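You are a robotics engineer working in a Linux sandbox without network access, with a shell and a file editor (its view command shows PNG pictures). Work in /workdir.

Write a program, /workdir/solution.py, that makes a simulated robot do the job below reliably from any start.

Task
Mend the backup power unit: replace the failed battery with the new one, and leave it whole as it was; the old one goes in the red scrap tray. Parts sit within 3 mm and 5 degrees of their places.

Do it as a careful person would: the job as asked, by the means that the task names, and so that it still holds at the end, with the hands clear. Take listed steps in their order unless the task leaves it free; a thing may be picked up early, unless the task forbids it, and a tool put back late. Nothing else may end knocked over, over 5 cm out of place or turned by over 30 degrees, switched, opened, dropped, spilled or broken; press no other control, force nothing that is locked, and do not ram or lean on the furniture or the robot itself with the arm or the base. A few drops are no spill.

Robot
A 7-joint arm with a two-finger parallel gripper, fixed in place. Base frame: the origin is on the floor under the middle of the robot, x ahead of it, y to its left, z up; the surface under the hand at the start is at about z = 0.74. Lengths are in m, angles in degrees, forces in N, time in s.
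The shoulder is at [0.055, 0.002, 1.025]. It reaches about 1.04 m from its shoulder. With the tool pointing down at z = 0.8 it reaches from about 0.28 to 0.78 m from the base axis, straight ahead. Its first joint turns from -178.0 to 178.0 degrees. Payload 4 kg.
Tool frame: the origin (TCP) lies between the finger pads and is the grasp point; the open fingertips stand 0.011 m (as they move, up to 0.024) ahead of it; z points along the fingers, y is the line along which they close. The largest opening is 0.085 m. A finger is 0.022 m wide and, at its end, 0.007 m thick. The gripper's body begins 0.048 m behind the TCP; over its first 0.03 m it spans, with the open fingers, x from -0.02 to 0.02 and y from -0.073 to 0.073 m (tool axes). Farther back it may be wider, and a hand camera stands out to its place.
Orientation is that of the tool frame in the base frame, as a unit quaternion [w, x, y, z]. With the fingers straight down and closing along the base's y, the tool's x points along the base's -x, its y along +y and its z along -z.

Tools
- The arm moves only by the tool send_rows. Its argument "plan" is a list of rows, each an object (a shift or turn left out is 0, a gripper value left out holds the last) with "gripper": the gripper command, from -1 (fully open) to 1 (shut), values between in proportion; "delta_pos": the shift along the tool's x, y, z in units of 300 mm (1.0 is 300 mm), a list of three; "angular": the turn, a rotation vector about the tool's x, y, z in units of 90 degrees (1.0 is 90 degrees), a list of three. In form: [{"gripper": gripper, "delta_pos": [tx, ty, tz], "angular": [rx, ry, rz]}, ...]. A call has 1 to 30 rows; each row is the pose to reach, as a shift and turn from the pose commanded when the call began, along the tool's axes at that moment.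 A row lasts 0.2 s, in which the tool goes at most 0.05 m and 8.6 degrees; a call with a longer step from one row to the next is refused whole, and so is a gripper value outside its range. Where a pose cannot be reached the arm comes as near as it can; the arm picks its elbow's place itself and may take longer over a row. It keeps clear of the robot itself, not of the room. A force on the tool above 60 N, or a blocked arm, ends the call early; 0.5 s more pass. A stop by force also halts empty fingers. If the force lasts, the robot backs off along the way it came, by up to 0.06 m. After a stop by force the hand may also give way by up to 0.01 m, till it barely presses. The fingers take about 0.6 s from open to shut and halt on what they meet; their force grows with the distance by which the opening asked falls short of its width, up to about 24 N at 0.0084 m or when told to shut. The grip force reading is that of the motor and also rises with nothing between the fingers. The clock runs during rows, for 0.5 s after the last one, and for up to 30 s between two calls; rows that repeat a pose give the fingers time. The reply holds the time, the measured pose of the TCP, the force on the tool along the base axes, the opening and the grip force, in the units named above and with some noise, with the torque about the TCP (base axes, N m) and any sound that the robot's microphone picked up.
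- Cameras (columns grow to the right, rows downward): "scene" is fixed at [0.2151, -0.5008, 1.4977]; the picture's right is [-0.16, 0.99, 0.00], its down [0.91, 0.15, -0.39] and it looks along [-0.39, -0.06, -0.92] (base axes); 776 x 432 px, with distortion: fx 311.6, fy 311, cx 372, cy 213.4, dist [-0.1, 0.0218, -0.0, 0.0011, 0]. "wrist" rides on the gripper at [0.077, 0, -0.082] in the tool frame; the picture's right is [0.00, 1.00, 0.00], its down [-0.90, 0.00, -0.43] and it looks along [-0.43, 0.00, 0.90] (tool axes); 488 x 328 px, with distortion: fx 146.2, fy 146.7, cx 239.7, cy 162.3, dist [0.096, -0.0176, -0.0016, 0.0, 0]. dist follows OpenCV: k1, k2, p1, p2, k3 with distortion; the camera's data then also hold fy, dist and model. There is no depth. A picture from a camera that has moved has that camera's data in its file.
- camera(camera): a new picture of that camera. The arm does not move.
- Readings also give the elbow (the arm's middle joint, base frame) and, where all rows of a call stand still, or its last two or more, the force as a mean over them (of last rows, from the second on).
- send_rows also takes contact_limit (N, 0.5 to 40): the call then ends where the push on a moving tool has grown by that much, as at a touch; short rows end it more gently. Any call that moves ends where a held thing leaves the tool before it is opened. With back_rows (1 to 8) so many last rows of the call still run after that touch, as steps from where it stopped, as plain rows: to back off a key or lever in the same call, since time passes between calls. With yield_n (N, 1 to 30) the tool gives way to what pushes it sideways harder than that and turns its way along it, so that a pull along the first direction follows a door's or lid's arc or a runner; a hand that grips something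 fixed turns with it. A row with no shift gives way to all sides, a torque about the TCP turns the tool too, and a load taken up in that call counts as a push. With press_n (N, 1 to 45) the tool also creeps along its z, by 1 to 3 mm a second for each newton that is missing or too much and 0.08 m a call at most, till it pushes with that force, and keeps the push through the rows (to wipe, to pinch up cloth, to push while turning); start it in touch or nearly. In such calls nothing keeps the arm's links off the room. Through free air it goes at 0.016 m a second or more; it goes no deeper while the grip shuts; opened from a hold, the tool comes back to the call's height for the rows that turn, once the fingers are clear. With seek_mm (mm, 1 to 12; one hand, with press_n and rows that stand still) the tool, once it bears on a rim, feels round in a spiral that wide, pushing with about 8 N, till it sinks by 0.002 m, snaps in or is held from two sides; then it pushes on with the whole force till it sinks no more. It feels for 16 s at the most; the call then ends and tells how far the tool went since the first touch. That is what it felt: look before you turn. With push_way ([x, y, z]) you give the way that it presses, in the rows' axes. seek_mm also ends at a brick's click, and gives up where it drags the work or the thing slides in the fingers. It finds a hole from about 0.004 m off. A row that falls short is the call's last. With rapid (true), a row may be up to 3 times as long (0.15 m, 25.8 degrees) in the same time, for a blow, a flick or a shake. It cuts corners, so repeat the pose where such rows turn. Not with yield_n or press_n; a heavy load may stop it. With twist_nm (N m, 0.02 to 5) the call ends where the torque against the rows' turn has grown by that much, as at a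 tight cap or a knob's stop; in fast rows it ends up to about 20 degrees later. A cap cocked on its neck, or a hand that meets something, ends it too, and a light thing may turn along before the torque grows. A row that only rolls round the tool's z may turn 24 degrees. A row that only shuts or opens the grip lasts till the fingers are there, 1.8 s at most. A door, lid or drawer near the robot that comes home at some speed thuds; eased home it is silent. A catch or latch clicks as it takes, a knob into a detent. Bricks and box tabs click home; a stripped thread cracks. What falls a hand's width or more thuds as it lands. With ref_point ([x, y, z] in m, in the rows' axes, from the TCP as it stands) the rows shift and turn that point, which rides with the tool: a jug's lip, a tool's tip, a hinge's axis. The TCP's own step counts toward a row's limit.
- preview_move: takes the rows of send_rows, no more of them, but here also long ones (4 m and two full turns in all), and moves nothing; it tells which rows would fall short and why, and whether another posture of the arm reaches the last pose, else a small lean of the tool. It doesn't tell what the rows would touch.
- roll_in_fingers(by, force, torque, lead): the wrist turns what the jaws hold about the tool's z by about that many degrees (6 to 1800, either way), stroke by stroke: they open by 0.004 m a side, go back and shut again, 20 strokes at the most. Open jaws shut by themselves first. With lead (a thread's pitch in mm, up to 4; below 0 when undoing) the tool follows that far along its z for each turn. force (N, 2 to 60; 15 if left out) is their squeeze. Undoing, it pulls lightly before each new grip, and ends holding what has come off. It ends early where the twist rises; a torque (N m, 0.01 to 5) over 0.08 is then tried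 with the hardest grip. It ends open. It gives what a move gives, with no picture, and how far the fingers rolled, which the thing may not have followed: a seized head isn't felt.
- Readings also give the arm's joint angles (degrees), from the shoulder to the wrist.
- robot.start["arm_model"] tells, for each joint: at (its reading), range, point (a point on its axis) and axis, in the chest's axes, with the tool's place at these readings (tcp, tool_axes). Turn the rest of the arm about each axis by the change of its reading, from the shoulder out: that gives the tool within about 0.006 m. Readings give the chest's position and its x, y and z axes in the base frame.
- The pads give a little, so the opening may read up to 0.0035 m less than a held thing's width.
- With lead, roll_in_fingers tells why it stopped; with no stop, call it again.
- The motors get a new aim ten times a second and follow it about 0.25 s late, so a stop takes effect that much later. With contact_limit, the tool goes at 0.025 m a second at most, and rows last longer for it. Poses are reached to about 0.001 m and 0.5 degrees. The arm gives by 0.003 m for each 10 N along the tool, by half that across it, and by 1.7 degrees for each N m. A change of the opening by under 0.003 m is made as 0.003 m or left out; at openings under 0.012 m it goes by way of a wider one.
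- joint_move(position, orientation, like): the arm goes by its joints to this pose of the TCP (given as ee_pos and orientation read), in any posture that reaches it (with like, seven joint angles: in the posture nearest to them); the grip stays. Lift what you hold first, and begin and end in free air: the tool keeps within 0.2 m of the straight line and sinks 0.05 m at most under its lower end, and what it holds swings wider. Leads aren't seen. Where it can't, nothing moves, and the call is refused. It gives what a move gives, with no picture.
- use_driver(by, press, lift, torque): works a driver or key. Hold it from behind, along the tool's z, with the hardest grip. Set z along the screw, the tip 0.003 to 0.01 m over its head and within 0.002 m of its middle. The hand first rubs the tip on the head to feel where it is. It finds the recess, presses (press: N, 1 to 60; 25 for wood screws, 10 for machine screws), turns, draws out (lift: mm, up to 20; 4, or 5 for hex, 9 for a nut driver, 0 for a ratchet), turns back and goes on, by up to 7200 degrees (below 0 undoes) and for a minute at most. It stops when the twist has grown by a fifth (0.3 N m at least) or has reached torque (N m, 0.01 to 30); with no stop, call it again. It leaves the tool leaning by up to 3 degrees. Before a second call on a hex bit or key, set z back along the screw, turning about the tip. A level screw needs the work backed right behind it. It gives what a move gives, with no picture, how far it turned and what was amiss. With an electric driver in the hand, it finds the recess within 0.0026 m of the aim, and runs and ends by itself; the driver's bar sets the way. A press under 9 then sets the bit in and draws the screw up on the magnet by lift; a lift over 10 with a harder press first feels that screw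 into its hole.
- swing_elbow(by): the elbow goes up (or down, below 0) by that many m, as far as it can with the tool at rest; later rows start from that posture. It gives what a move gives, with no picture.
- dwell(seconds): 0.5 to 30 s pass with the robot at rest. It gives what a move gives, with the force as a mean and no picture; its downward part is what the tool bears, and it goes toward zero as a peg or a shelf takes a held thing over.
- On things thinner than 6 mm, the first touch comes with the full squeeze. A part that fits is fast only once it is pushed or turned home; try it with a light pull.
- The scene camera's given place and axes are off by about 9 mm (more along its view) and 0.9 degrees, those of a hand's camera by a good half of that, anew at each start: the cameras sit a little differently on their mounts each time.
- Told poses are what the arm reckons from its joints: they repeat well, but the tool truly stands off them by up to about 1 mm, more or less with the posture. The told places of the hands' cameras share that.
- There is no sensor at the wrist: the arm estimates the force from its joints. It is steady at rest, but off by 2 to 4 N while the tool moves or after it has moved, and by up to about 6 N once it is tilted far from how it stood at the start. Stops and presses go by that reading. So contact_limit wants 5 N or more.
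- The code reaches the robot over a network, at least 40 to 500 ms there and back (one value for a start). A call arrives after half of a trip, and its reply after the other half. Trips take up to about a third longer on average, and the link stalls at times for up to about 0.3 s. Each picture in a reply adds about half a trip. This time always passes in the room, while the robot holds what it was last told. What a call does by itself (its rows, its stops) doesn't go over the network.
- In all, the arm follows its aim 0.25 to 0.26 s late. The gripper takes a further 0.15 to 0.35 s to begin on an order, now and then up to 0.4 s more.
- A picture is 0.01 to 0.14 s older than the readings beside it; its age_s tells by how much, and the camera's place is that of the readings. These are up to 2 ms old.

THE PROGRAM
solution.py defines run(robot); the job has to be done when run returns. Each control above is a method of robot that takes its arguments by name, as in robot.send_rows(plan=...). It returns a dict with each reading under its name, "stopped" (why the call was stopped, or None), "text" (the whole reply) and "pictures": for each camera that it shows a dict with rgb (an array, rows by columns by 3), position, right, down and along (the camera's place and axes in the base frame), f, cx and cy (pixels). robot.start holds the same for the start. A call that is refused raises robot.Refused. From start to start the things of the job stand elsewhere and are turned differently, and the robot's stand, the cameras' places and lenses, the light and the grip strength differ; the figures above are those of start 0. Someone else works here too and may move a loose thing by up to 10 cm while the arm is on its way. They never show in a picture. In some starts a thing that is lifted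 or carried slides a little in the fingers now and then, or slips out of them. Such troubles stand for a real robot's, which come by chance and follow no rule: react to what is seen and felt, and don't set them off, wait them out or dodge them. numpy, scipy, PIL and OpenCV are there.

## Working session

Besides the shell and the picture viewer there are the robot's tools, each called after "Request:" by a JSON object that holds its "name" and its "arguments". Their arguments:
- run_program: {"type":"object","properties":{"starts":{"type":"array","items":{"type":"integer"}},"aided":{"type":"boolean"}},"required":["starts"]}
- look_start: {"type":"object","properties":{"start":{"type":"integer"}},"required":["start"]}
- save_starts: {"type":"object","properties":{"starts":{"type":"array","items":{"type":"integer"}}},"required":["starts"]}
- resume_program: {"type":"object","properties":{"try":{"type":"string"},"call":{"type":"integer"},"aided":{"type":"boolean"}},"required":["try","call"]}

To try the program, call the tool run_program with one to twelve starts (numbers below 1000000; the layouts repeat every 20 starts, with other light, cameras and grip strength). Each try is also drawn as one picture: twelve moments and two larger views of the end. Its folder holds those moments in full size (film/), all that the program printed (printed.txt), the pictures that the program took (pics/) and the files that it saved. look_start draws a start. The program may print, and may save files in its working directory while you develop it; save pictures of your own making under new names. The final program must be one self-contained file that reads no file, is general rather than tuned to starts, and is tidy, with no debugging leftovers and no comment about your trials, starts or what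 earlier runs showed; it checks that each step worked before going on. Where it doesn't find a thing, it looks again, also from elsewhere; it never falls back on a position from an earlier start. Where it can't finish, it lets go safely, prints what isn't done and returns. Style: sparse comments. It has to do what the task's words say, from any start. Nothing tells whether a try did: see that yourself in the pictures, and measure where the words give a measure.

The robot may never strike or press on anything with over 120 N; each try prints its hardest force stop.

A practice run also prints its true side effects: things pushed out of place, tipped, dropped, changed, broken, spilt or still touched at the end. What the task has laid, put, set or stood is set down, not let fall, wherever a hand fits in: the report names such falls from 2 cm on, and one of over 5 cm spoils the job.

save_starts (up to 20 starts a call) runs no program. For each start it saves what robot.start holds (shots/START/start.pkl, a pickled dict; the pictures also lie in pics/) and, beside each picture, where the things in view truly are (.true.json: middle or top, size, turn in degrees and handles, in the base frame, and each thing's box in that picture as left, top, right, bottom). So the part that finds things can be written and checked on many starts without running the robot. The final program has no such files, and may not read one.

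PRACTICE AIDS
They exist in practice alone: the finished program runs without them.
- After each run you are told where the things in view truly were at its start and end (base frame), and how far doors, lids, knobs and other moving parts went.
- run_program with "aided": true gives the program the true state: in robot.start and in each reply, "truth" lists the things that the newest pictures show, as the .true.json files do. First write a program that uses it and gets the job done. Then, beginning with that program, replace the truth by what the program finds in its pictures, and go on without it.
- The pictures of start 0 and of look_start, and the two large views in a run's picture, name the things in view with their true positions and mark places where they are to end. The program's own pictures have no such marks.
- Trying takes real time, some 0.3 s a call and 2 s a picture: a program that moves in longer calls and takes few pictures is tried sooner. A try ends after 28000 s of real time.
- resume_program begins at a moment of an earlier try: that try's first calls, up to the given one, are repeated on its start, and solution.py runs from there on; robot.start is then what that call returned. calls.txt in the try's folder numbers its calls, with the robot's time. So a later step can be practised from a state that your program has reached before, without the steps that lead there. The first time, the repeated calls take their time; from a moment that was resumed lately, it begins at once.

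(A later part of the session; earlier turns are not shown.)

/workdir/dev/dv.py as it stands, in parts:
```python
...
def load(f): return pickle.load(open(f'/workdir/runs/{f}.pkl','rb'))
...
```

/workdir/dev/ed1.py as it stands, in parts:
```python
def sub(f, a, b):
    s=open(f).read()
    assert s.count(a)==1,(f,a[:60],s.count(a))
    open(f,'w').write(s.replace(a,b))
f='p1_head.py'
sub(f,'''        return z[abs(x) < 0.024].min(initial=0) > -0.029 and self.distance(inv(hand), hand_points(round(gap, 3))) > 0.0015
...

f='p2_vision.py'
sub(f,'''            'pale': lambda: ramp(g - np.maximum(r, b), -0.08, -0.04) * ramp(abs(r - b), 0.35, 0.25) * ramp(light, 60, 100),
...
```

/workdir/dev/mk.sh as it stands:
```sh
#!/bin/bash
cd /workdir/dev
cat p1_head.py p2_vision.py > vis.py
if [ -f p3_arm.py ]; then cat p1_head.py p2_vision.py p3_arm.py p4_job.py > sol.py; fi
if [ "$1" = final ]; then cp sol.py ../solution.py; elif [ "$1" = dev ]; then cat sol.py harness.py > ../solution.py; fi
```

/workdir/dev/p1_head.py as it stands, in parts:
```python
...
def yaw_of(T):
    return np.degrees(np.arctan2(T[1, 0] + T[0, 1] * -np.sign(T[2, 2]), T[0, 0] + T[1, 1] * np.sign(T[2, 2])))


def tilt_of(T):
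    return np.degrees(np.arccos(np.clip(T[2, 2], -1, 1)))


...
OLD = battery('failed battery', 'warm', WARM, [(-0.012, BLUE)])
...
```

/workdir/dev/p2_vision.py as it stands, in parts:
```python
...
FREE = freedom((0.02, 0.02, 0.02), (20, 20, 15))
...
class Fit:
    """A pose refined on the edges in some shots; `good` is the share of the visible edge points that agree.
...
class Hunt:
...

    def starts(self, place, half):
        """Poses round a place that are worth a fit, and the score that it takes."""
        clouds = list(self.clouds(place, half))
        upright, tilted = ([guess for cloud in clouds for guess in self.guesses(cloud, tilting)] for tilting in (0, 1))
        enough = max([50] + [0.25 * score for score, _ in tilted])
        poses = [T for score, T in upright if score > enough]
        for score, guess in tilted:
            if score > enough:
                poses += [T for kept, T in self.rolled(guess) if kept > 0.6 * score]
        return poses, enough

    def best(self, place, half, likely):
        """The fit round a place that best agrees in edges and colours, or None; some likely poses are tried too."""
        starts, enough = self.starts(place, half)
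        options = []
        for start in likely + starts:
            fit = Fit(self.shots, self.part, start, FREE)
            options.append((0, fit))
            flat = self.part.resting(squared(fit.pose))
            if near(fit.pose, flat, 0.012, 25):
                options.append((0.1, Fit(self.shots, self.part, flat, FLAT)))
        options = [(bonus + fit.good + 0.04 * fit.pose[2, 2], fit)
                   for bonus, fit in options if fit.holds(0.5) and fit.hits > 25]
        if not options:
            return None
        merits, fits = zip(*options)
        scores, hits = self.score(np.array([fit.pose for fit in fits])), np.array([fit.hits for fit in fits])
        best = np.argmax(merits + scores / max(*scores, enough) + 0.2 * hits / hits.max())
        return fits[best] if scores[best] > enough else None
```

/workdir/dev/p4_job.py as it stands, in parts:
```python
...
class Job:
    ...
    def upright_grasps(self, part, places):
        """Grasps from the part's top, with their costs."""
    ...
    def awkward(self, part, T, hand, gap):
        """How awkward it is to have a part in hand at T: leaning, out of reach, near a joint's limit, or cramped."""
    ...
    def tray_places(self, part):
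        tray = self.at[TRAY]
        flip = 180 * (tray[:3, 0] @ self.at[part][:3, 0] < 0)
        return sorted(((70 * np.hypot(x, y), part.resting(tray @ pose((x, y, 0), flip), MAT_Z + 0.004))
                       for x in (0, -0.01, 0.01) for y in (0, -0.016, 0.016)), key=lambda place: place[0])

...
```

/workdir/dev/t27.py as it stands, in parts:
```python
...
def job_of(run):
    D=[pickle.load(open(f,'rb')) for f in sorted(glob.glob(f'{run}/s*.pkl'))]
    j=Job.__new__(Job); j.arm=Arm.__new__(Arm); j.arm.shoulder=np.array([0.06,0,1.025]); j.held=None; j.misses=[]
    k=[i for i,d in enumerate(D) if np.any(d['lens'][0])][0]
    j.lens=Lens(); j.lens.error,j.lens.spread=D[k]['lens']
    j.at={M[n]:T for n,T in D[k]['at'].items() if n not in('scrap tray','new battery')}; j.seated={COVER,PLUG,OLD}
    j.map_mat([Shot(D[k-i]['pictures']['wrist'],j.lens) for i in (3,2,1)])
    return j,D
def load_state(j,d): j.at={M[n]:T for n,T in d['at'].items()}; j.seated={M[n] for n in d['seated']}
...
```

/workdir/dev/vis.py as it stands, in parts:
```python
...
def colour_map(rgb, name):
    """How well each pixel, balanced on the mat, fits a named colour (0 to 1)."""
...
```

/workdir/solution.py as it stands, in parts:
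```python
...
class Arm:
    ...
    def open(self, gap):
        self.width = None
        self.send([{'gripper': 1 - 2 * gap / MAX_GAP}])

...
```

```bash
cd /workdir/dev; python3 - <<'E'
exec(open('ed1.py').read().split("f='p1_head.py'")[0])
f='p2_vision.py'
sub(f,'def starts(self, place, half):','def candidates(self, place, half):')
sub(f,'''        starts, enough = self.starts(place, half)
        options = []
        for start in likely + starts:
            fit = Fit(self.shots, self.part, start, FREE)
''','''        poses, enough = self.candidates(place, half)
        options = []
        for T in likely + poses:
            fit = Fit(self.shots, self.part, T, FREE)
''')
sub(f,'"""Poses round a place that are worth a fit, and the score that it takes."""','"""Poses round a place that are worth a fit, and the least score that counts as the part."""')
E
./mk.sh final; cd ..; awk 'length>120' solution.py; grep -n '#' solution.py | grep -v -- '-----'; grep -n -i 'trial\|debug\|truth\|open(\|pickle' solution.py; python3 -c "import solution"; cp solution.py dev/sol.v8; for f in p1_head p2_vision p3_arm p4_job; do cp dev/$f.py dev/$f.v8; done
```

```text
114:# Colour mixes that are higher inside an outline than outside it.
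471:        edges[~facing_up, 15] *= 0.3  # side faces lie in shade
483:        either = np.isfinite(shot.depth[index]) & np.all(edges[:, 12:15] == CASE, axis=1)  # things may be darker still
570:    # How much a colour tells against the room, the bare mat, and a known thing.
704:            # The joints follow with some play: small misses are averaged, large ones are taken as real.
846:# A way to take a part: the hand's pose in the part's frame, the width gripped, the opening, and where it goes next.
1053:        flipped = 4 if part is COVER else 0.5  # held the other way round, the cover hides the unit
817:    def open(self, gap):
1194:        self.arm.open(self.grasp.gap)
1215:            self.arm.open(grasp.gap)
```

Request:
{"name": "run_program", "arguments": {"starts": [143,244,345,446,547,648,749,850,951,1052]}}

```text
start 143: the program ran to its end; ended at 231 s after 111 calls; force stops 0; side effects: none; picture: runs/036_start143/film.png
truly, at the start (base frame, m): new battery middle [0.291, -0.332, 0.772], turned -75.0 degrees; battery cover middle [0.413, -0.273, 0.83], turned -135.0 degrees; red scrap tray top [0.592, -0.094, 0.75], turned 45.0 degrees; red scrap tray middle [0.592, -0.094, 0.758], turned -135.0 degrees; backup power unit middle [0.44, -0.246, 0.784], turned -135.0 degrees; green job board middle [0.399, -0.23, 0.743], turned -135.0 degrees
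truly, at the end (base frame, m): battery cover middle [0.413, -0.273, 0.83], turned -135.0 degrees; failed battery middle [0.592, -0.094, 0.776], turned -135.0 degrees; red scrap tray top [0.592, -0.094, 0.75], turned 45.0 degrees; backup power unit middle [0.44, -0.246, 0.784], turned -135.0 degrees; green job board middle [0.399, -0.23, 0.743], turned -135.0 degrees; red scrap tray middle [0.592, -0.094, 0.758], turned -135.0 degrees; backup power leaflet middle [0.721, -0.409, 0.873], turned -124.0 degrees
The battery is replaced and the unit is whole again.

start 244: the program ran to its end; ended at 189 s after 112 calls; force stops 0; side effects: none; picture: runs/036_start244/film.png
truly, at the start (base frame, m): new battery middle [0.046, -0.684, 0.772], turned 12.0 degrees; battery cover middle [0.249, -0.635, 0.83], turned -180.0 degrees; red scrap tray top [0.502, -0.635, 0.75], turned 0.0 degrees
truly, at the end (base frame, m): battery cover middle [0.249, -0.635, 0.83], turned -180.0 degrees; failed battery middle [0.492, -0.62, 0.776], turned 180.0 degrees; backup power unit middle [0.288, -0.635, 0.784], turned -180.0 degrees; green job board middle [0.27, -0.595, 0.743], turned -180.0 degrees; backup power leaflet middle [0.273, -0.916, 0.873], turned 168.0 degrees; red scrap tray middle [0.502, -0.635, 0.758], turned 180.0 degrees
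The battery is replaced and the unit is whole again.

start 345: the program ran to its end; ended at 240 s after 120 calls; force stops 0; side effects: none; picture: runs/036_start345/film.png
truly, at the start (base frame, m): new battery middle [0.25, -0.424, 0.772], turned -111.0 degrees; battery cover middle [0.448, -0.308, 0.83], turned -135.0 degrees; red scrap tray top [0.627, -0.13, 0.75], turned 45.0 degrees; backup power unit middle [0.475, -0.281, 0.784], turned -135.0 degrees; green job board middle [0.435, -0.265, 0.743], turned -135.0 degrees; red scrap tray middle [0.627, -0.13, 0.758], turned -135.0 degrees; backup power leaflet middle [0.752, -0.409, 0.873], turned -142.0 degrees
truly, at the end (base frame, m): battery cover middle [0.448, -0.309, 0.83], turned -135.0 degrees; failed battery middle [0.628, -0.13, 0.776], turned -135.0 degrees; red scrap tray top [0.627, -0.13, 0.75], turned 45.0 degrees; backup power unit middle [0.476, -0.281, 0.784], turned -135.0 degrees; green job board middle [0.435, -0.265, 0.743], turned -135.0 degrees; red scrap tray middle [0.627, -0.13, 0.758], turned -135.0 degrees; backup power leaflet middle [0.752, -0.409, 0.873], turned -142.0 degrees
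The battery is replaced and the unit is whole again.

start 446: the program ran to its end; ended at 180 s after 117 calls; force stops 0; side effects: none; picture: runs/036_start446/film.png
truly, at the start (base frame, m): new battery middle [0.025, -0.527, 0.772], turned -45.0 degrees; battery cover middle [0.199, -0.485, 0.83], turned -180.0 degrees; red scrap tray top [0.452, -0.485, 0.75], turned 0.0 degrees; backup power unit middle [0.238, -0.485, 0.784], turned -180.0 degrees; green job board middle [0.22, -0.445, 0.743], turned -180.0 degrees; red scrap tray middle [0.452, -0.485, 0.758], turned -180.0 degrees
truly, at the end (base frame, m): battery cover middle [0.199, -0.485, 0.83], turned -180.0 degrees; failed battery middle [0.452, -0.485, 0.776], turned 180.0 degrees; backup power unit middle [0.238, -0.485, 0.784], turned -180.0 degrees; green job board middle [0.22, -0.445, 0.743], turned -180.0 degrees; red scrap tray middle [0.452, -0.485, 0.758], turned -180.0 degrees; backup power leaflet middle [0.28, -0.781, 0.873], turned 171.0 degrees
The battery is replaced and the unit is whole again.

start 547: the program ran to its end; ended at 217 s after 111 calls; force stops 0; side effects: none; picture: runs/036_start547/film.png
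truly, at the start (base frame, m): new battery middle [0.353, -0.429, 0.772], turned 92.0 degrees; battery cover middle [0.448, -0.308, 0.83], turned -135.0 degrees; red scrap tray top [0.627, -0.129, 0.75], turned 45.0 degrees; backup power unit middle [0.476, -0.281, 0.784], turned -135.0 degrees; green job board middle [0.435, -0.265, 0.743], turned -135.0 degrees; red scrap tray middle [0.627, -0.129, 0.758], turned -135.0 degrees; backup power leaflet middle [0.744, -0.436, 0.873], turned -137.0 degrees
truly, at the end (base frame, m): battery cover middle [0.448, -0.308, 0.83], turned -135.0 degrees; failed battery middle [0.627, -0.129, 0.776], turned -135.0 degrees; red scrap tray top [0.627, -0.129, 0.75], turned 45.0 degrees; backup power unit middle [0.476, -0.281, 0.784], turned -135.0 degrees; green job board middle [0.435, -0.265, 0.743], turned -135.0 degrees; red scrap tray middle [0.627, -0.129, 0.758], turned -135.0 degrees; backup power leaflet middle [0.744, -0.436, 0.873], turned -137.0 degrees
The battery is replaced and the unit is whole again.

start 648: the program ran to its end; ended at 175 s after 113 calls; force stops 0; side effects: none; picture: runs/036_start648/film.png
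truly, at the start (base frame, m): new battery middle [0.415, -0.579, 0.772], turned -66.0 degrees; battery cover middle [0.554, -0.414, 0.83], turned -135.0 degrees; red scrap tray top [0.733, -0.235, 0.75], turned 45.0 degrees; backup power unit middle [0.582, -0.387, 0.784], turned -135.0 degrees; green job board middle [0.541, -0.371, 0.743], turned -135.0 degrees; red scrap tray middle [0.733, -0.235, 0.758], turned -135.0 degrees
truly, at the end (base frame, m): battery cover middle [0.555, -0.415, 0.83], turned -135.0 degrees; failed battery middle [0.733, -0.236, 0.776], turned -135.0 degrees; red scrap tray top [0.733, -0.236, 0.75], turned 45.0 degrees; backup power unit middle [0.582, -0.387, 0.784], turned -135.0 degrees; green job board middle [0.541, -0.371, 0.743], turned -135.0 degrees; backup power leaflet middle [0.746, -0.607, 0.873], turned -138.0 degrees; red scrap tray middle [0.733, -0.236, 0.758], turned -135.0 degrees
The battery is replaced and the unit is whole again.

start 749: the program ran to its end; ended at 185 s after 110 calls; force stops 0; side effects: none; picture: runs/036_start749/film.png
truly, at the start (base frame, m): new battery middle [0.247, -0.416, 0.772], turned 77.0 degrees; battery cover middle [0.448, -0.308, 0.83], turned -135.0 degrees; red scrap tray top [0.627, -0.129, 0.75], turned 45.0 degrees; backup power unit middle [0.476, -0.281, 0.784], turned -135.0 degrees; green job board middle [0.435, -0.265, 0.743], turned -135.0 degrees; red scrap tray middle [0.627, -0.129, 0.758], turned -135.0 degrees; backup power leaflet middle [0.648, -0.498, 0.873], turned -141.0 degrees
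truly, at the end (base frame, m): battery cover middle [0.448, -0.308, 0.83], turned -135.0 degrees; failed battery middle [0.628, -0.129, 0.776], turned -135.0 degrees; red scrap tray top [0.627, -0.129, 0.75], turned 45.0 degrees; backup power unit middle [0.476, -0.281, 0.784], turned -135.0 degrees; green job board middle [0.435, -0.265, 0.743], turned -135.0 degrees; backup power leaflet middle [0.648, -0.498, 0.873], turned -141.0 degrees; red scrap tray middle [0.627, -0.129, 0.758], turned -135.0 degrees
The battery is replaced and the unit is whole again.

start 850: the program ran to its end; ended at 203 s after 111 calls; force stops 0; side effects: none; picture: runs/036_start850/film.png
truly, at the start (base frame, m): new battery middle [0.341, -0.513, 0.772], turned 97.0 degrees; battery cover middle [0.484, -0.414, 0.83], turned -135.0 degrees; red scrap tray top [0.663, -0.236, 0.75], turned 45.0 degrees; red scrap tray middle [0.663, -0.236, 0.758], turned -135.0 degrees; backup power unit middle [0.511, -0.387, 0.784], turned -135.0 degrees; green job board middle [0.47, -0.371, 0.743], turned -135.0 degrees
truly, at the end (base frame, m): battery cover middle [0.484, -0.415, 0.83], turned -135.0 degrees; failed battery middle [0.662, -0.236, 0.776], turned -135.0 degrees; red scrap tray top [0.663, -0.236, 0.75], turned 45.0 degrees; backup power unit middle [0.511, -0.387, 0.784], turned -135.0 degrees; green job board middle [0.47, -0.371, 0.743], turned -135.0 degrees; backup power leaflet middle [0.74, -0.507, 0.873], turned -134.0 degrees; red scrap tray middle [0.663, -0.236, 0.758], turned -135.0 degrees
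The battery is replaced and the unit is whole again.

start 951: the program ran to its end; ended at 205 s after 112 calls; force stops 0; side effects: none; picture: runs/036_start951/film.png
truly, at the start (base frame, m): new battery middle [0.33, -0.47, 0.772], turned -98.0 degrees; battery cover middle [0.484, -0.273, 0.83], turned -135.0 degrees; red scrap tray top [0.663, -0.094, 0.75], turned 45.0 degrees; red scrap tray middle [0.663, -0.094, 0.758], turned -135.0 degrees; backup power unit middle [0.511, -0.246, 0.784], turned -135.0 degrees
truly, at the end (base frame, m): battery cover middle [0.484, -0.273, 0.83], turned -135.0 degrees; failed battery middle [0.662, -0.094, 0.776], turned -135.0 degrees; red scrap tray top [0.663, -0.094, 0.75], turned 45.0 degrees; backup power unit middle [0.511, -0.246, 0.784], turned -135.0 degrees; green job board middle [0.47, -0.23, 0.743], turned -135.0 degrees; backup power leaflet middle [0.638, -0.482, 0.873], turned -138.0 degrees; red scrap tray middle [0.663, -0.094, 0.758], turned -135.0 degrees
The battery is replaced and the unit is whole again.

start 1052: the program ran to its end; ended at 416 s after 199 calls; force stops 0; side effects: none; picture: runs/036_start1052/film.png
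truly, at the start (base frame, m): new battery middle [0.281, -0.429, 0.772], turned -142.0 degrees; battery cover middle [0.484, -0.273, 0.83], turned -135.0 degrees; red scrap tray top [0.663, -0.094, 0.75], turned 45.0 degrees; green job board middle [0.47, -0.23, 0.743], turned -135.0 degrees; backup power unit middle [0.511, -0.246, 0.784], turned -135.0 degrees
truly, at the end (base frame, m): battery cover middle [0.484, -0.273, 0.83], turned -135.0 degrees; failed battery middle [0.662, -0.095, 0.776], turned 45.0 degrees; red scrap tray top [0.663, -0.094, 0.75], turned 45.0 degrees; backup power unit middle [0.511, -0.246, 0.784], turned -135.0 degrees; green job board middle [0.47, -0.23, 0.743], turned -135.0 degrees; backup power leaflet middle [0.753, -0.415, 0.873], turned -147.0 degrees; red scrap tray middle [0.663, -0.094, 0.758], turned -135.0 degrees
The failed battery left the fingers.
Trying again: the fingers missed the failed battery.
The failed battery is laid down to be taken anew.
The failed battery is laid down to be taken anew.
The battery is replaced and the unit is whole again.
```

```bash
cd /workdir/dev; cat > inside.py <<'E'
import sys,glob,cv2,numpy as np
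from vis import colour_map
ims=[]
for r in sys.argv[1:]:
    fs=sorted(glob.glob(r+'/pics/*wrist.png'))
    for f in fs[::-1][1:]:
        im=cv2.imread(f); c=im[90:260,170:320,::-1].astype(np.float32)
        if colour_map(c,'yellow').sum()>500 and fs.index(f)<=len(fs)-6: break
    im=cv2.resize(im[20:290,110:380],(320,320),interpolation=cv2.INTER_CUBIC); cv2.putText(im,r.split('start')[-1],(5,20),0,0.7,(0,0,255),2); ims.append(im)
while len(ims)%4: ims.append(ims[0]*0)
cv2.imwrite('/tmp/a.png',np.vstack([np.hstack(ims[i:i+4]) for i in range(0,len(ims),4)]))
E
python3 inside.py ../runs/036_start*; head -c 600 ../runs/036_start1052/calls.txt
```

```text
1 4.8 s send_rows
2 4.9 s camera
3 8.9 s send_rows
4 9.0 s camera
5 12.6 s send_rows
6 12.6 s camera
7 16.2 s send_rows
8 16.2 s camera
9 18.9 s send_rows
10 18.9 s camera
11 21.4 s send_rows
12 21.4 s camera
13 23.2 s send_rows
14 24.8 s send_rows
15 25.8 s send_rows
16 27.5 s send_rows
17 27.6 s camera
18 28.8 s send_rows
19 33.8 s send_rows
20 33.9 s camera
21 35.2 s send_rows
22 36.6 s send_rows
23 36.6 s camera
24 40.1 s send_rows
25 40.2 s camera
26 42.6 s send_rows
27 42.7 s camera
28 43.9 s send_rows
29 45.5 s send_rows
30 46.8 s send_rows
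31 49.0 s send_rows
32 49.0 s camera
33 50.2 s
```

View /tmp/a.png

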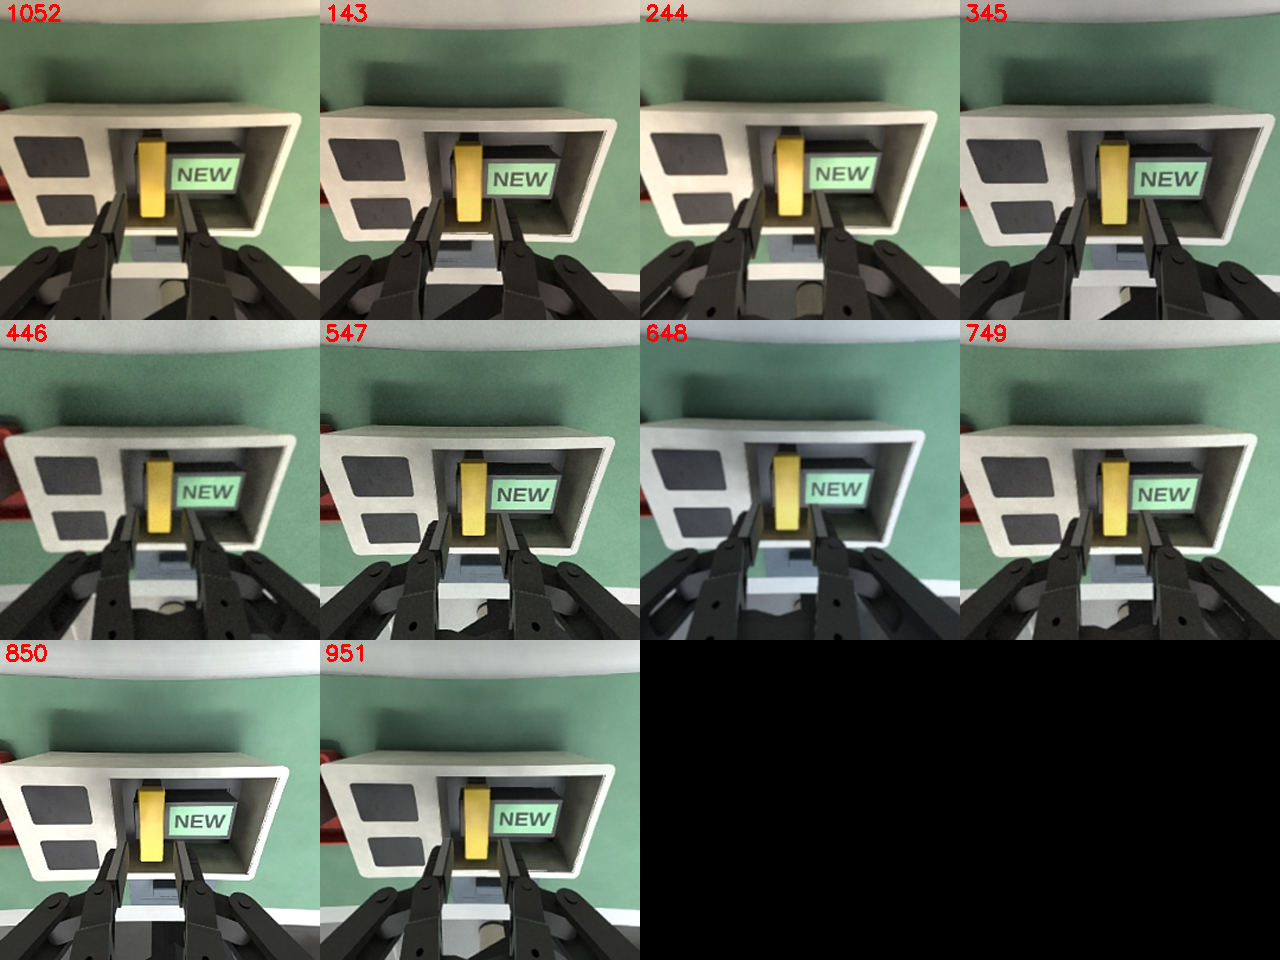

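View /workdir/runs/036_start1052/film.png

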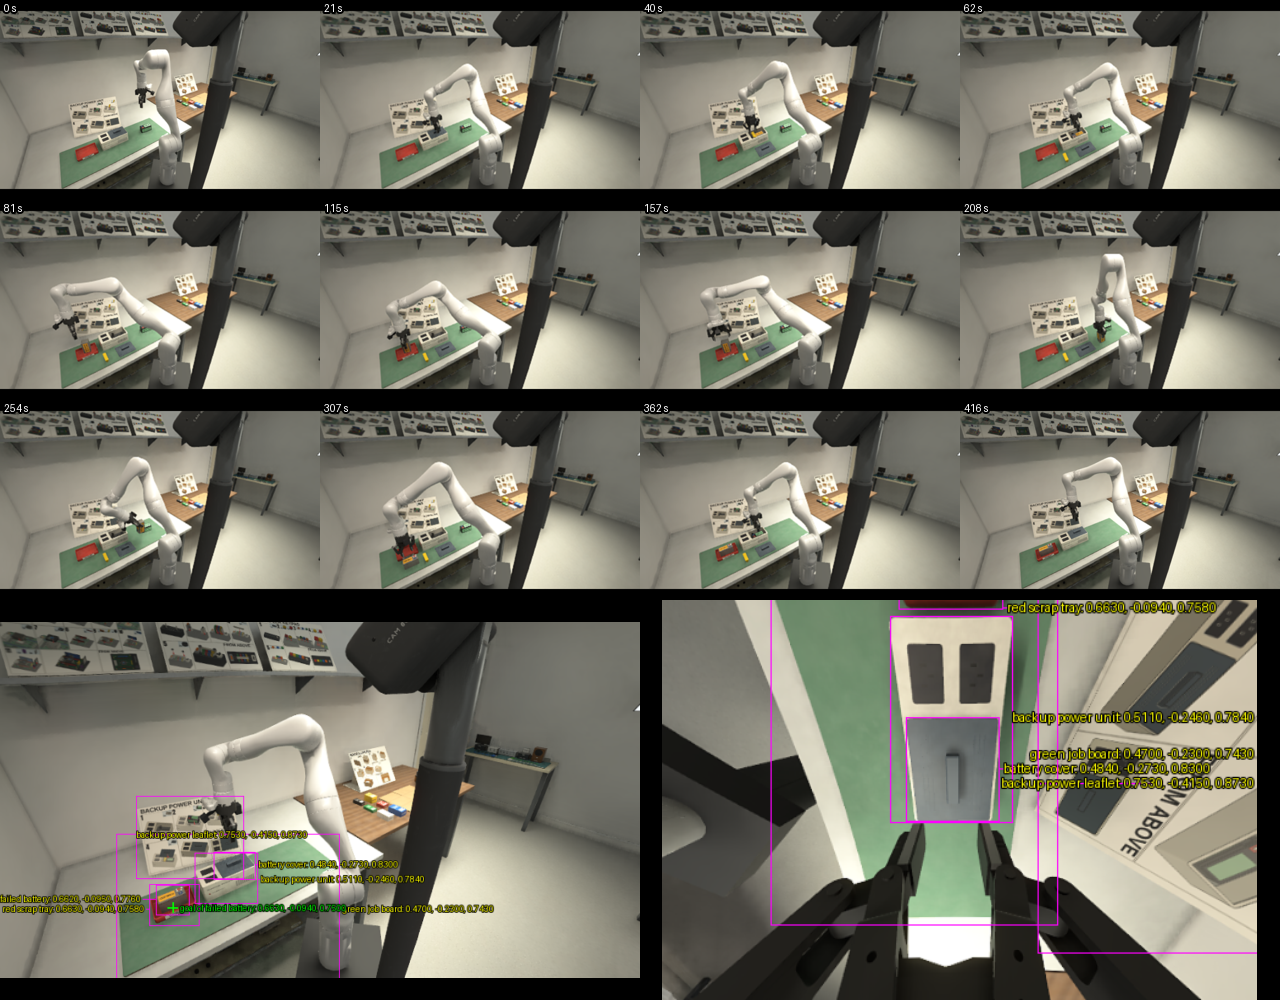

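Request:
{"name": "run_program", "arguments": {"starts": [2013,3114,4215,5316,6417,7518,8619,9720,10821,11922,12003,13104]}}

```text
start 2013: the program ran to its end; ended at 210 s after 127 calls; force stops 0; side effects: none; picture: runs/037_start2013/film.png
truly, at the start (base frame, m): new battery middle [0.377, -0.493, 0.772], turned 91.0 degrees; battery cover middle [0.448, -0.379, 0.83], turned -135.0 degrees; red scrap tray top [0.627, -0.2, 0.75], turned 45.0 degrees; backup power unit middle [0.475, -0.352, 0.784], turned -135.0 degrees; red scrap tray middle [0.627, -0.2, 0.758], turned -135.0 degrees; green job board middle [0.435, -0.336, 0.743], turned -135.0 degrees
truly, at the end (base frame, m): battery cover middle [0.448, -0.379, 0.83], turned -135.0 degrees; failed battery middle [0.627, -0.2, 0.776], turned -135.0 degrees; red scrap tray top [0.627, -0.2, 0.75], turned 45.0 degrees; backup power unit middle [0.476, -0.352, 0.784], turned -135.0 degrees; green job board middle [0.435, -0.336, 0.743], turned -135.0 degrees; backup power leaflet middle [0.608, -0.588, 0.873], turned -139.0 degrees; red scrap tray middle [0.627, -0.2, 0.758], turned -135.0 degrees
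The link plug left the fingers.
The battery is replaced and the unit is whole again.

start 3114: the program ran to its end; ended at 204 s after 126 calls; force stops 0; side effects: none; picture: runs/037_start3114/film.png
truly, at the start (base frame, m): new battery middle [0.375, -0.424, 0.772], turned -56.0 degrees; battery cover middle [0.59, -0.308, 0.83], turned -135.0 degrees; red scrap tray top [0.769, -0.13, 0.75], turned 45.0 degrees; green job board middle [0.576, -0.265, 0.743], turned -135.0 degrees; backup power unit middle [0.617, -0.281, 0.784], turned -135.0 degrees
truly, at the end (base frame, m): battery cover middle [0.59, -0.309, 0.83], turned -135.0 degrees; failed battery middle [0.769, -0.13, 0.776], turned -135.0 degrees; red scrap tray top [0.769, -0.13, 0.75], turned 45.0 degrees; backup power unit middle [0.617, -0.281, 0.784], turned -135.0 degrees; green job board middle [0.576, -0.265, 0.743], turned -135.0 degrees; backup power leaflet middle [0.838, -0.478, 0.873], turned -131.0 degrees; red scrap tray middle [0.769, -0.13, 0.758], turned -135.0 degrees
Trying again: the link plug is not where the hand came down.
The battery is replaced and the unit is whole again.

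start 4215: the program ran to its end; ended at 230 s after 122 calls; force stops 0; side effects: none; picture: runs/037_start4215/film.png
truly, at the start (base frame, m): new battery middle [0.378, -0.525, 0.772], turned -17.0 degrees; battery cover middle [0.484, -0.344, 0.83], turned -135.0 degrees; red scrap tray top [0.663, -0.165, 0.75], turned 45.0 degrees; red scrap tray middle [0.663, -0.165, 0.758], turned -135.0 degrees
truly, at the end (base frame, m): battery cover middle [0.484, -0.344, 0.83], turned -135.0 degrees; failed battery middle [0.662, -0.165, 0.776], turned -135.0 degrees; red scrap tray top [0.663, -0.165, 0.75], turned 45.0 degrees; backup power unit middle [0.511, -0.317, 0.784], turned -135.0 degrees; green job board middle [0.47, -0.301, 0.743], turned -135.0 degrees; red scrap tray middle [0.663, -0.165, 0.758], turned -135.0 degrees; backup power leaflet middle [0.806, -0.46, 0.873], turned -141.0 degrees
The battery is replaced and the unit is whole again.

start 5316: the program ran to its end; ended at 182 s after 121 calls; force stops 0; side effects: none; picture: runs/037_start5316/film.png
truly, at the start (base frame, m): new battery middle [0.456, -0.486, 0.772], turned 50.0 degrees; battery cover middle [0.59, -0.308, 0.83], turned -135.0 degrees; red scrap tray top [0.769, -0.13, 0.75], turned 45.0 degrees; backup power unit middle [0.617, -0.281, 0.784], turned -135.0 degrees; green job board middle [0.576, -0.265, 0.743], turned -135.0 degrees; red scrap tray middle [0.769, -0.13, 0.758], turned -135.0 degrees
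truly, at the end (base frame, m): battery cover middle [0.59, -0.308, 0.83], turned -135.0 degrees; failed battery middle [0.767, -0.128, 0.776], turned -135.0 degrees; red scrap tray top [0.769, -0.13, 0.75], turned 45.0 degrees; backup power unit middle [0.617, -0.281, 0.784], turned -135.0 degrees; green job board middle [0.576, -0.265, 0.743], turned -135.0 degrees; red scrap tray middle [0.769, -0.13, 0.758], turned -135.0 degrees; backup power leaflet middle [0.881, -0.42, 0.873], turned -141.0 degrees
The battery is replaced and the unit is whole again.

start 6417: the program ran to its end; ended at 256 s after 129 calls; force stops 0; side effects: none; picture: runs/037_start6417/film.png
truly, at the start (base frame, m): new battery middle [0.015, -0.695, 0.772], turned 134.0 degrees; battery cover middle [0.149, -0.635, 0.83], turned -180.0 degrees; red scrap tray top [0.402, -0.635, 0.75], turned 0.0 degrees; green job board middle [0.17, -0.595, 0.743], turned -180.0 degrees; backup power unit middle [0.188, -0.635, 0.784], turned -180.0 degrees
truly, at the end (base frame, m): battery cover middle [0.149, -0.635, 0.83], turned -180.0 degrees; failed battery middle [0.404, -0.636, 0.776], turned -180.0 degrees; red scrap tray top [0.402, -0.635, 0.75], turned 0.0 degrees; backup power unit middle [0.187, -0.635, 0.784], turned -180.0 degrees; green job board middle [0.17, -0.595, 0.743], turned -180.0 degrees; red scrap tray middle [0.402, -0.635, 0.758], turned -180.0 degrees; backup power leaflet middle [0.213, -0.945, 0.873], turned 173.0 degrees
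The link plug left the fingers.
The battery is replaced and the unit is whole again.

start 7518: the program ran to its end; ended at 239 s after 131 calls; force stops 0; side effects: none; picture: runs/037_start7518/film.png
truly, at the start (base frame, m): new battery middle [0.254, -0.437, 0.772], turned 175.0 degrees; battery cover middle [0.249, -0.535, 0.83], turned -180.0 degrees; red scrap tray top [0.502, -0.535, 0.75], turned 0.0 degrees; red scrap tray middle [0.502, -0.535, 0.758], turned -180.0 degrees
truly, at the end (base frame, m): battery cover middle [0.249, -0.535, 0.83], turned -180.0 degrees; failed battery middle [0.503, -0.533, 0.776], turned -180.0 degrees; red scrap tray top [0.502, -0.535, 0.75], turned 0.0 degrees; backup power unit middle [0.288, -0.535, 0.784], turned -180.0 degrees; green job board middle [0.27, -0.495, 0.743], turned -180.0 degrees; red scrap tray middle [0.502, -0.535, 0.758], turned 180.0 degrees; backup power leaflet middle [0.358, -0.836, 0.873], turned 168.0 degrees
Trying again: the new battery is not where the hand came down.
The battery is replaced and the unit is whole again.

start 8619: the program ran to its end; ended at 179 s after 107 calls; force stops 0; side effects: none; picture: runs/037_start8619/film.png
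truly, at the start (base frame, m): new battery middle [0.344, -0.49, 0.772], turned -154.0 degrees; battery cover middle [0.484, -0.414, 0.83], turned -135.0 degrees; red scrap tray top [0.663, -0.236, 0.75], turned 45.0 degrees; backup power unit middle [0.511, -0.387, 0.784], turned -135.0 degrees; green job board middle [0.47, -0.371, 0.743], turned -135.0 degrees; red scrap tray middle [0.663, -0.236, 0.758], turned -135.0 degrees
truly, at the end (base frame, m): battery cover middle [0.484, -0.415, 0.83], turned -135.0 degrees; failed battery middle [0.662, -0.236, 0.776], turned -135.0 degrees; red scrap tray top [0.663, -0.236, 0.75], turned 45.0 degrees; backup power unit middle [0.511, -0.387, 0.784], turned -135.0 degrees; green job board middle [0.47, -0.371, 0.743], turned -135.0 degrees; backup power leaflet middle [0.698, -0.603, 0.873], turned -127.0 degrees; red scrap tray middle [0.663, -0.236, 0.758], turned -135.0 degrees
The battery is replaced and the unit is whole again.

start 9720: the program ran to its end; ended at 220 s after 136 calls; force stops 0; side effects: none; picture: runs/037_start9720/film.png
truly, at the start (base frame, m): new battery middle [-0.012, -0.455, 0.772], turned 95.0 degrees; battery cover middle [0.099, -0.535, 0.83], turned -180.0 degrees; red scrap tray top [0.352, -0.535, 0.75], turned 0.0 degrees; backup power unit middle [0.138, -0.535, 0.784], turned -180.0 degrees; red scrap tray middle [0.352, -0.535, 0.758], turned -180.0 degrees; green job board middle [0.12, -0.495, 0.743], turned -180.0 degrees
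truly, at the end (base frame, m): battery cover middle [0.099, -0.535, 0.83], turned -180.0 degrees; backup power unit middle [0.138, -0.535, 0.784], turned -180.0 degrees; green job board middle [0.12, -0.495, 0.743], turned -180.0 degrees; red scrap tray middle [0.352, -0.535, 0.758], turned 180.0 degrees; backup power leaflet middle [0.183, -0.848, 0.873], turned 173.0 degrees
The cover left the fingers.
The battery is replaced and the unit is whole again.

start 10821: the program ran to its end; ended at 213 s after 127 calls; force stops 0; side effects: none; picture: runs/037_start10821/film.png
truly, at the start (base frame, m): new battery middle [0.056, -0.552, 0.772], turned 106.0 degrees; battery cover middle [0.249, -0.535, 0.83], turned -180.0 degrees; red scrap tray top [0.502, -0.535, 0.75], turned 0.0 degrees
truly, at the end (base frame, m): battery cover middle [0.249, -0.535, 0.83], turned -180.0 degrees; failed battery middle [0.502, -0.536, 0.776], turned 180.0 degrees; red scrap tray top [0.502, -0.535, 0.75], turned 0.0 degrees; backup power unit middle [0.288, -0.535, 0.784], turned -180.0 degrees; green job board middle [0.27, -0.495, 0.743], turned -180.0 degrees; red scrap tray middle [0.502, -0.535, 0.758], turned -180.0 degrees; backup power leaflet middle [0.367, -0.825, 0.873], turned 165.0 degrees
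Trying again: the new battery is not where the hand came down.
The battery is replaced and the unit is whole again.

start 11922: the program ran to its end; ended at 369 s after 181 calls; force stops 0; side effects: none; picture: runs/037_start11922/film.png
truly, at the start (base frame, m): new battery middle [0.242, -0.381, 0.772], turned 25.0 degrees; battery cover middle [0.448, -0.308, 0.83], turned -135.0 degrees; red scrap tray top [0.627, -0.13, 0.75], turned 45.0 degrees; backup power unit middle [0.475, -0.281, 0.784], turned -135.0 degrees; red scrap tray middle [0.627, -0.13, 0.758], turned -135.0 degrees; green job board middle [0.435, -0.265, 0.743], turned -135.0 degrees
truly, at the end (base frame, m): battery cover middle [0.448, -0.309, 0.83], turned -135.0 degrees; failed battery middle [0.628, -0.13, 0.776], turned -135.0 degrees; red scrap tray top [0.627, -0.13, 0.75], turned 45.0 degrees; backup power unit middle [0.476, -0.281, 0.784], turned -135.0 degrees; green job board middle [0.435, -0.265, 0.743], turned -135.0 degrees; backup power leaflet middle [0.692, -0.415, 0.873], turned -139.0 degrees; red scrap tray middle [0.627, -0.13, 0.758], turned -135.0 degrees
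The new battery left the fingers.
The new battery is laid down to be taken anew.
The new battery is laid down to be taken anew.
The battery is replaced and the unit is whole again.

start 12003: the program ran to its end; ended at 170 s after 109 calls; force stops 0; side effects: none; picture: runs/037_start12003/film.png
truly, at the start (base frame, m): new battery middle [0.291, -0.332, 0.772], turned -75.0 degrees; battery cover middle [0.413, -0.273, 0.83], turned -135.0 degrees; red scrap tray top [0.592, -0.094, 0.75], turned 45.0 degrees; backup power unit middle [0.44, -0.246, 0.784], turned -135.0 degrees; green job board middle [0.399, -0.23, 0.743], turned -135.0 degrees; red scrap tray middle [0.592, -0.094, 0.758], turned -135.0 degrees
truly, at the end (base frame, m): battery cover middle [0.413, -0.273, 0.83], turned -135.0 degrees; failed battery middle [0.591, -0.094, 0.776], turned -135.0 degrees; red scrap tray top [0.592, -0.094, 0.75], turned 45.0 degrees; backup power unit middle [0.44, -0.246, 0.784], turned -135.0 degrees; green job board middle [0.399, -0.23, 0.743], turned -135.0 degrees; red scrap tray middle [0.592, -0.094, 0.758], turned -135.0 degrees; backup power leaflet middle [0.721, -0.409, 0.873], turned -124.0 degrees
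The battery is replaced and the unit is whole again.

start 13104: the program ran to its end; ended at 205 s after 115 calls; force stops 0; side effects: none; picture: runs/037_start13104/film.png
truly, at the start (base frame, m): new battery middle [0.046, -0.684, 0.772], turned 12.0 degrees; battery cover middle [0.249, -0.635, 0.83], turned -180.0 degrees; red scrap tray top [0.502, -0.635, 0.75], turned 0.0 degrees
truly, at the end (base frame, m): battery cover middle [0.249, -0.635, 0.83], turned -180.0 degrees; failed battery middle [0.492, -0.619, 0.776], turned -180.0 degrees; red scrap tray top [0.502, -0.635, 0.75], turned 0.0 degrees; backup power unit middle [0.288, -0.635, 0.784], turned -180.0 degrees; green job board middle [0.27, -0.595, 0.743], turned -180.0 degrees; backup power leaflet middle [0.273, -0.916, 0.873], turned 168.0 degrees; red scrap tray middle [0.502, -0.635, 0.758], turned 180.0 degrees
The battery is replaced and the unit is whole again.
```

```bash
cd /workdir/dev; python3 inside.py ../runs/037_start*; python3 - <<'E'
import json,glob
f=sorted(glob.glob('/workdir/shots/*/pics/*scene*.true.json')+glob.glob('/workdir/shots/*/*.true.json'))[0]
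d=json.load(open(f)); d=d if isinstance(d,list) else list(d.values())[0]
for t in d:
    if 'tray' in t['name']: print(t)
E
cat > t40.py <<'E'
from t27 import *
for r in ['031_start4','031_start8','032_start14','032_start16','032_start17']:
    j,D=job_of('/workdir/runs/'+r); k=[i for i,d in enumerate(D) if d['held']=='failed battery'][0]-1; load_state(j,D[k])
    goal=j.tray_places(OLD)[0][1]; rows=[]
    for c,g in j.upright_grasps(OLD,None):
        a,b=j.awkward(OLD,j.at[OLD],g.hand,g.gap),j.awkward(OLD,goal,g.hand,g.gap)
        rows.append((round(c+a+b,1),round(c,1),round(a,1),round(b,1),np.round(g.hand[:3,3]*1000).tolist(),round(180-tilt_of(g.hand)),round(yaw_of(g.hand))))
    print(r,*sorted(rows)[:3],sep='\n  ')
E
python3 t40.py
```

```text
031_start4
  (np.float64(13.7), 3.4, np.float64(0.3), np.float64(10.0), [-28.0, 0.0, 33.0], 20, 0)
  (np.float64(14.2), 3.9, np.float64(0.3), np.float64(10.0), [-28.0, -0.0, 33.0], 20, 180)
  (np.float64(14.7), 4.4, np.float64(0.3), np.float64(10.0), [-28.0, 0.0, 33.0], 20, 0)
031_start8
  (np.float64(1.7), 1.4, np.float64(0.2), np.float64(0.0), [-5.0, 0.0, 32.0], 14, 0)
  (np.float64(2.1), 1.8, np.float64(0.3), np.float64(0.0), [-8.0, 0.0, 33.0], 20, 0)
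  (np.float64(2.1), 1.8, np.float64(0.3), np.float64(0.0), [-5.0, 0.0, 29.0], 14, 0)
032_start14
  (np.float64(1.6), 1.2, np.float64(0.3), np.float64(0.1), [-13.0, 0.0, 28.0], 7, 0)
  (np.float64(1.7), 1.4, np.float64(0.2), np.float64(0.0), [-5.0, 0.0, 32.0], 14, 0)
  (np.float64(2.1), 1.7, np.float64(0.3), np.float64(0.1), [-13.0, -0.0, 28.0], 7, 180)
032_start16
  (np.float64(1.7), 1.4, np.float64(0.2), np.float64(0.0), [-5.0, 0.0, 32.0], 14, 0)
  (np.float64(2.1), 1.8, np.float64(0.3), np.float64(0.0), [-8.0, 0.0, 33.0], 20, 0)
  (np.float64(2.1), 1.8, np.float64(0.3), np.float64(0.0), [-5.0, 0.0, 29.0], 14, 0)
032_start17
  (np.float64(1.7), 1.4, np.float64(0.2), np.float64(0.0), [-5.0, 0.0, 32.0], 14, 0)
  (np.float64(2.1), 1.8, np.float64(0.3), np.float64(0.0), [-8.0, 0.0, 33.0], 20, 0)
  (np.float64(2.1), 1.8, np.float64(0.3), np.float64(0.0), [-5.0, 0.0, 29.0], 14, 0)Traceback (most recent call last):
  File "<stdin>", line 4, in <module>
TypeError: 'float' object is not iterable
```

View /tmp/a.png

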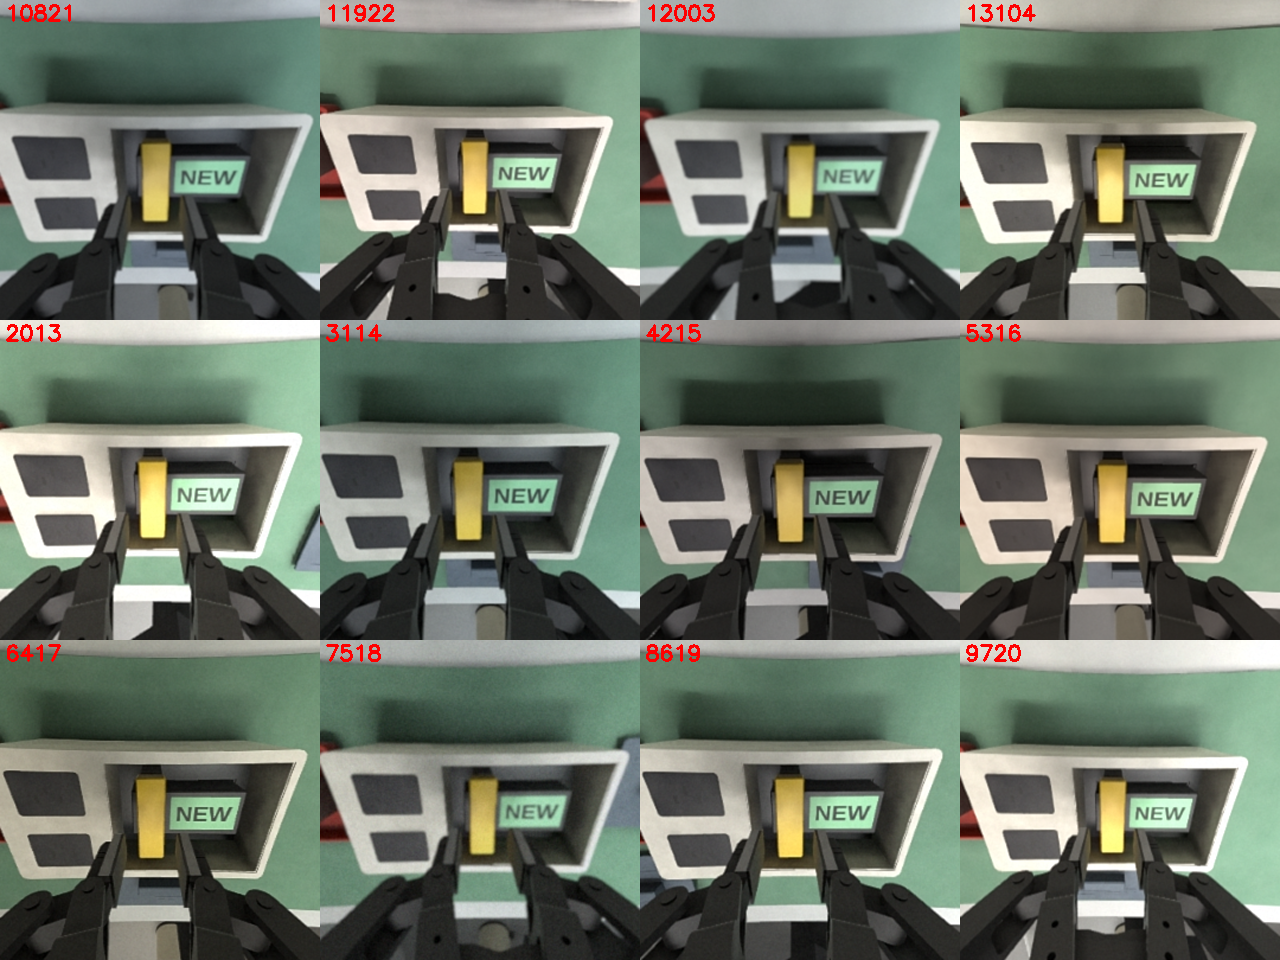

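```bash
cd /workdir/dev; python3 - <<'E'
import json,glob,cv2,numpy as np
from vis import colour_map
f=sorted(glob.glob('/workdir/shots/*/pics/*scene*.true.json'))[0]
d=json.load(open(f))
for v in d.values():
    if isinstance(v,list):
        for t in v:
            if isinstance(t,dict) and 'tray' in t.get('name',''): print(t)
ims=[]
for r in ('037_start13104','036_start244','037_start9720'):
    fs=sorted(glob.glob(f'/workdir/runs/{r}/pics/*wrist.png'))
    a=[colour_map(cv2.imread(f)[60:260,140:350,::-1].astype(np.float32),'red').sum() for f in fs]
    k=max(i for i,x in enumerate(a) if x>0.4*max(a))
    ims.append(cv2.imread(fs[k])[:,40:450])
cv2.imwrite('/tmp/a.png',np.hstack(ims))
E
```

```text
{'name': 'red scrap tray', 'top': [0.352, -0.535, 0.75], 'size': [0.138, 0.098], 'yaw': 0.0}
```

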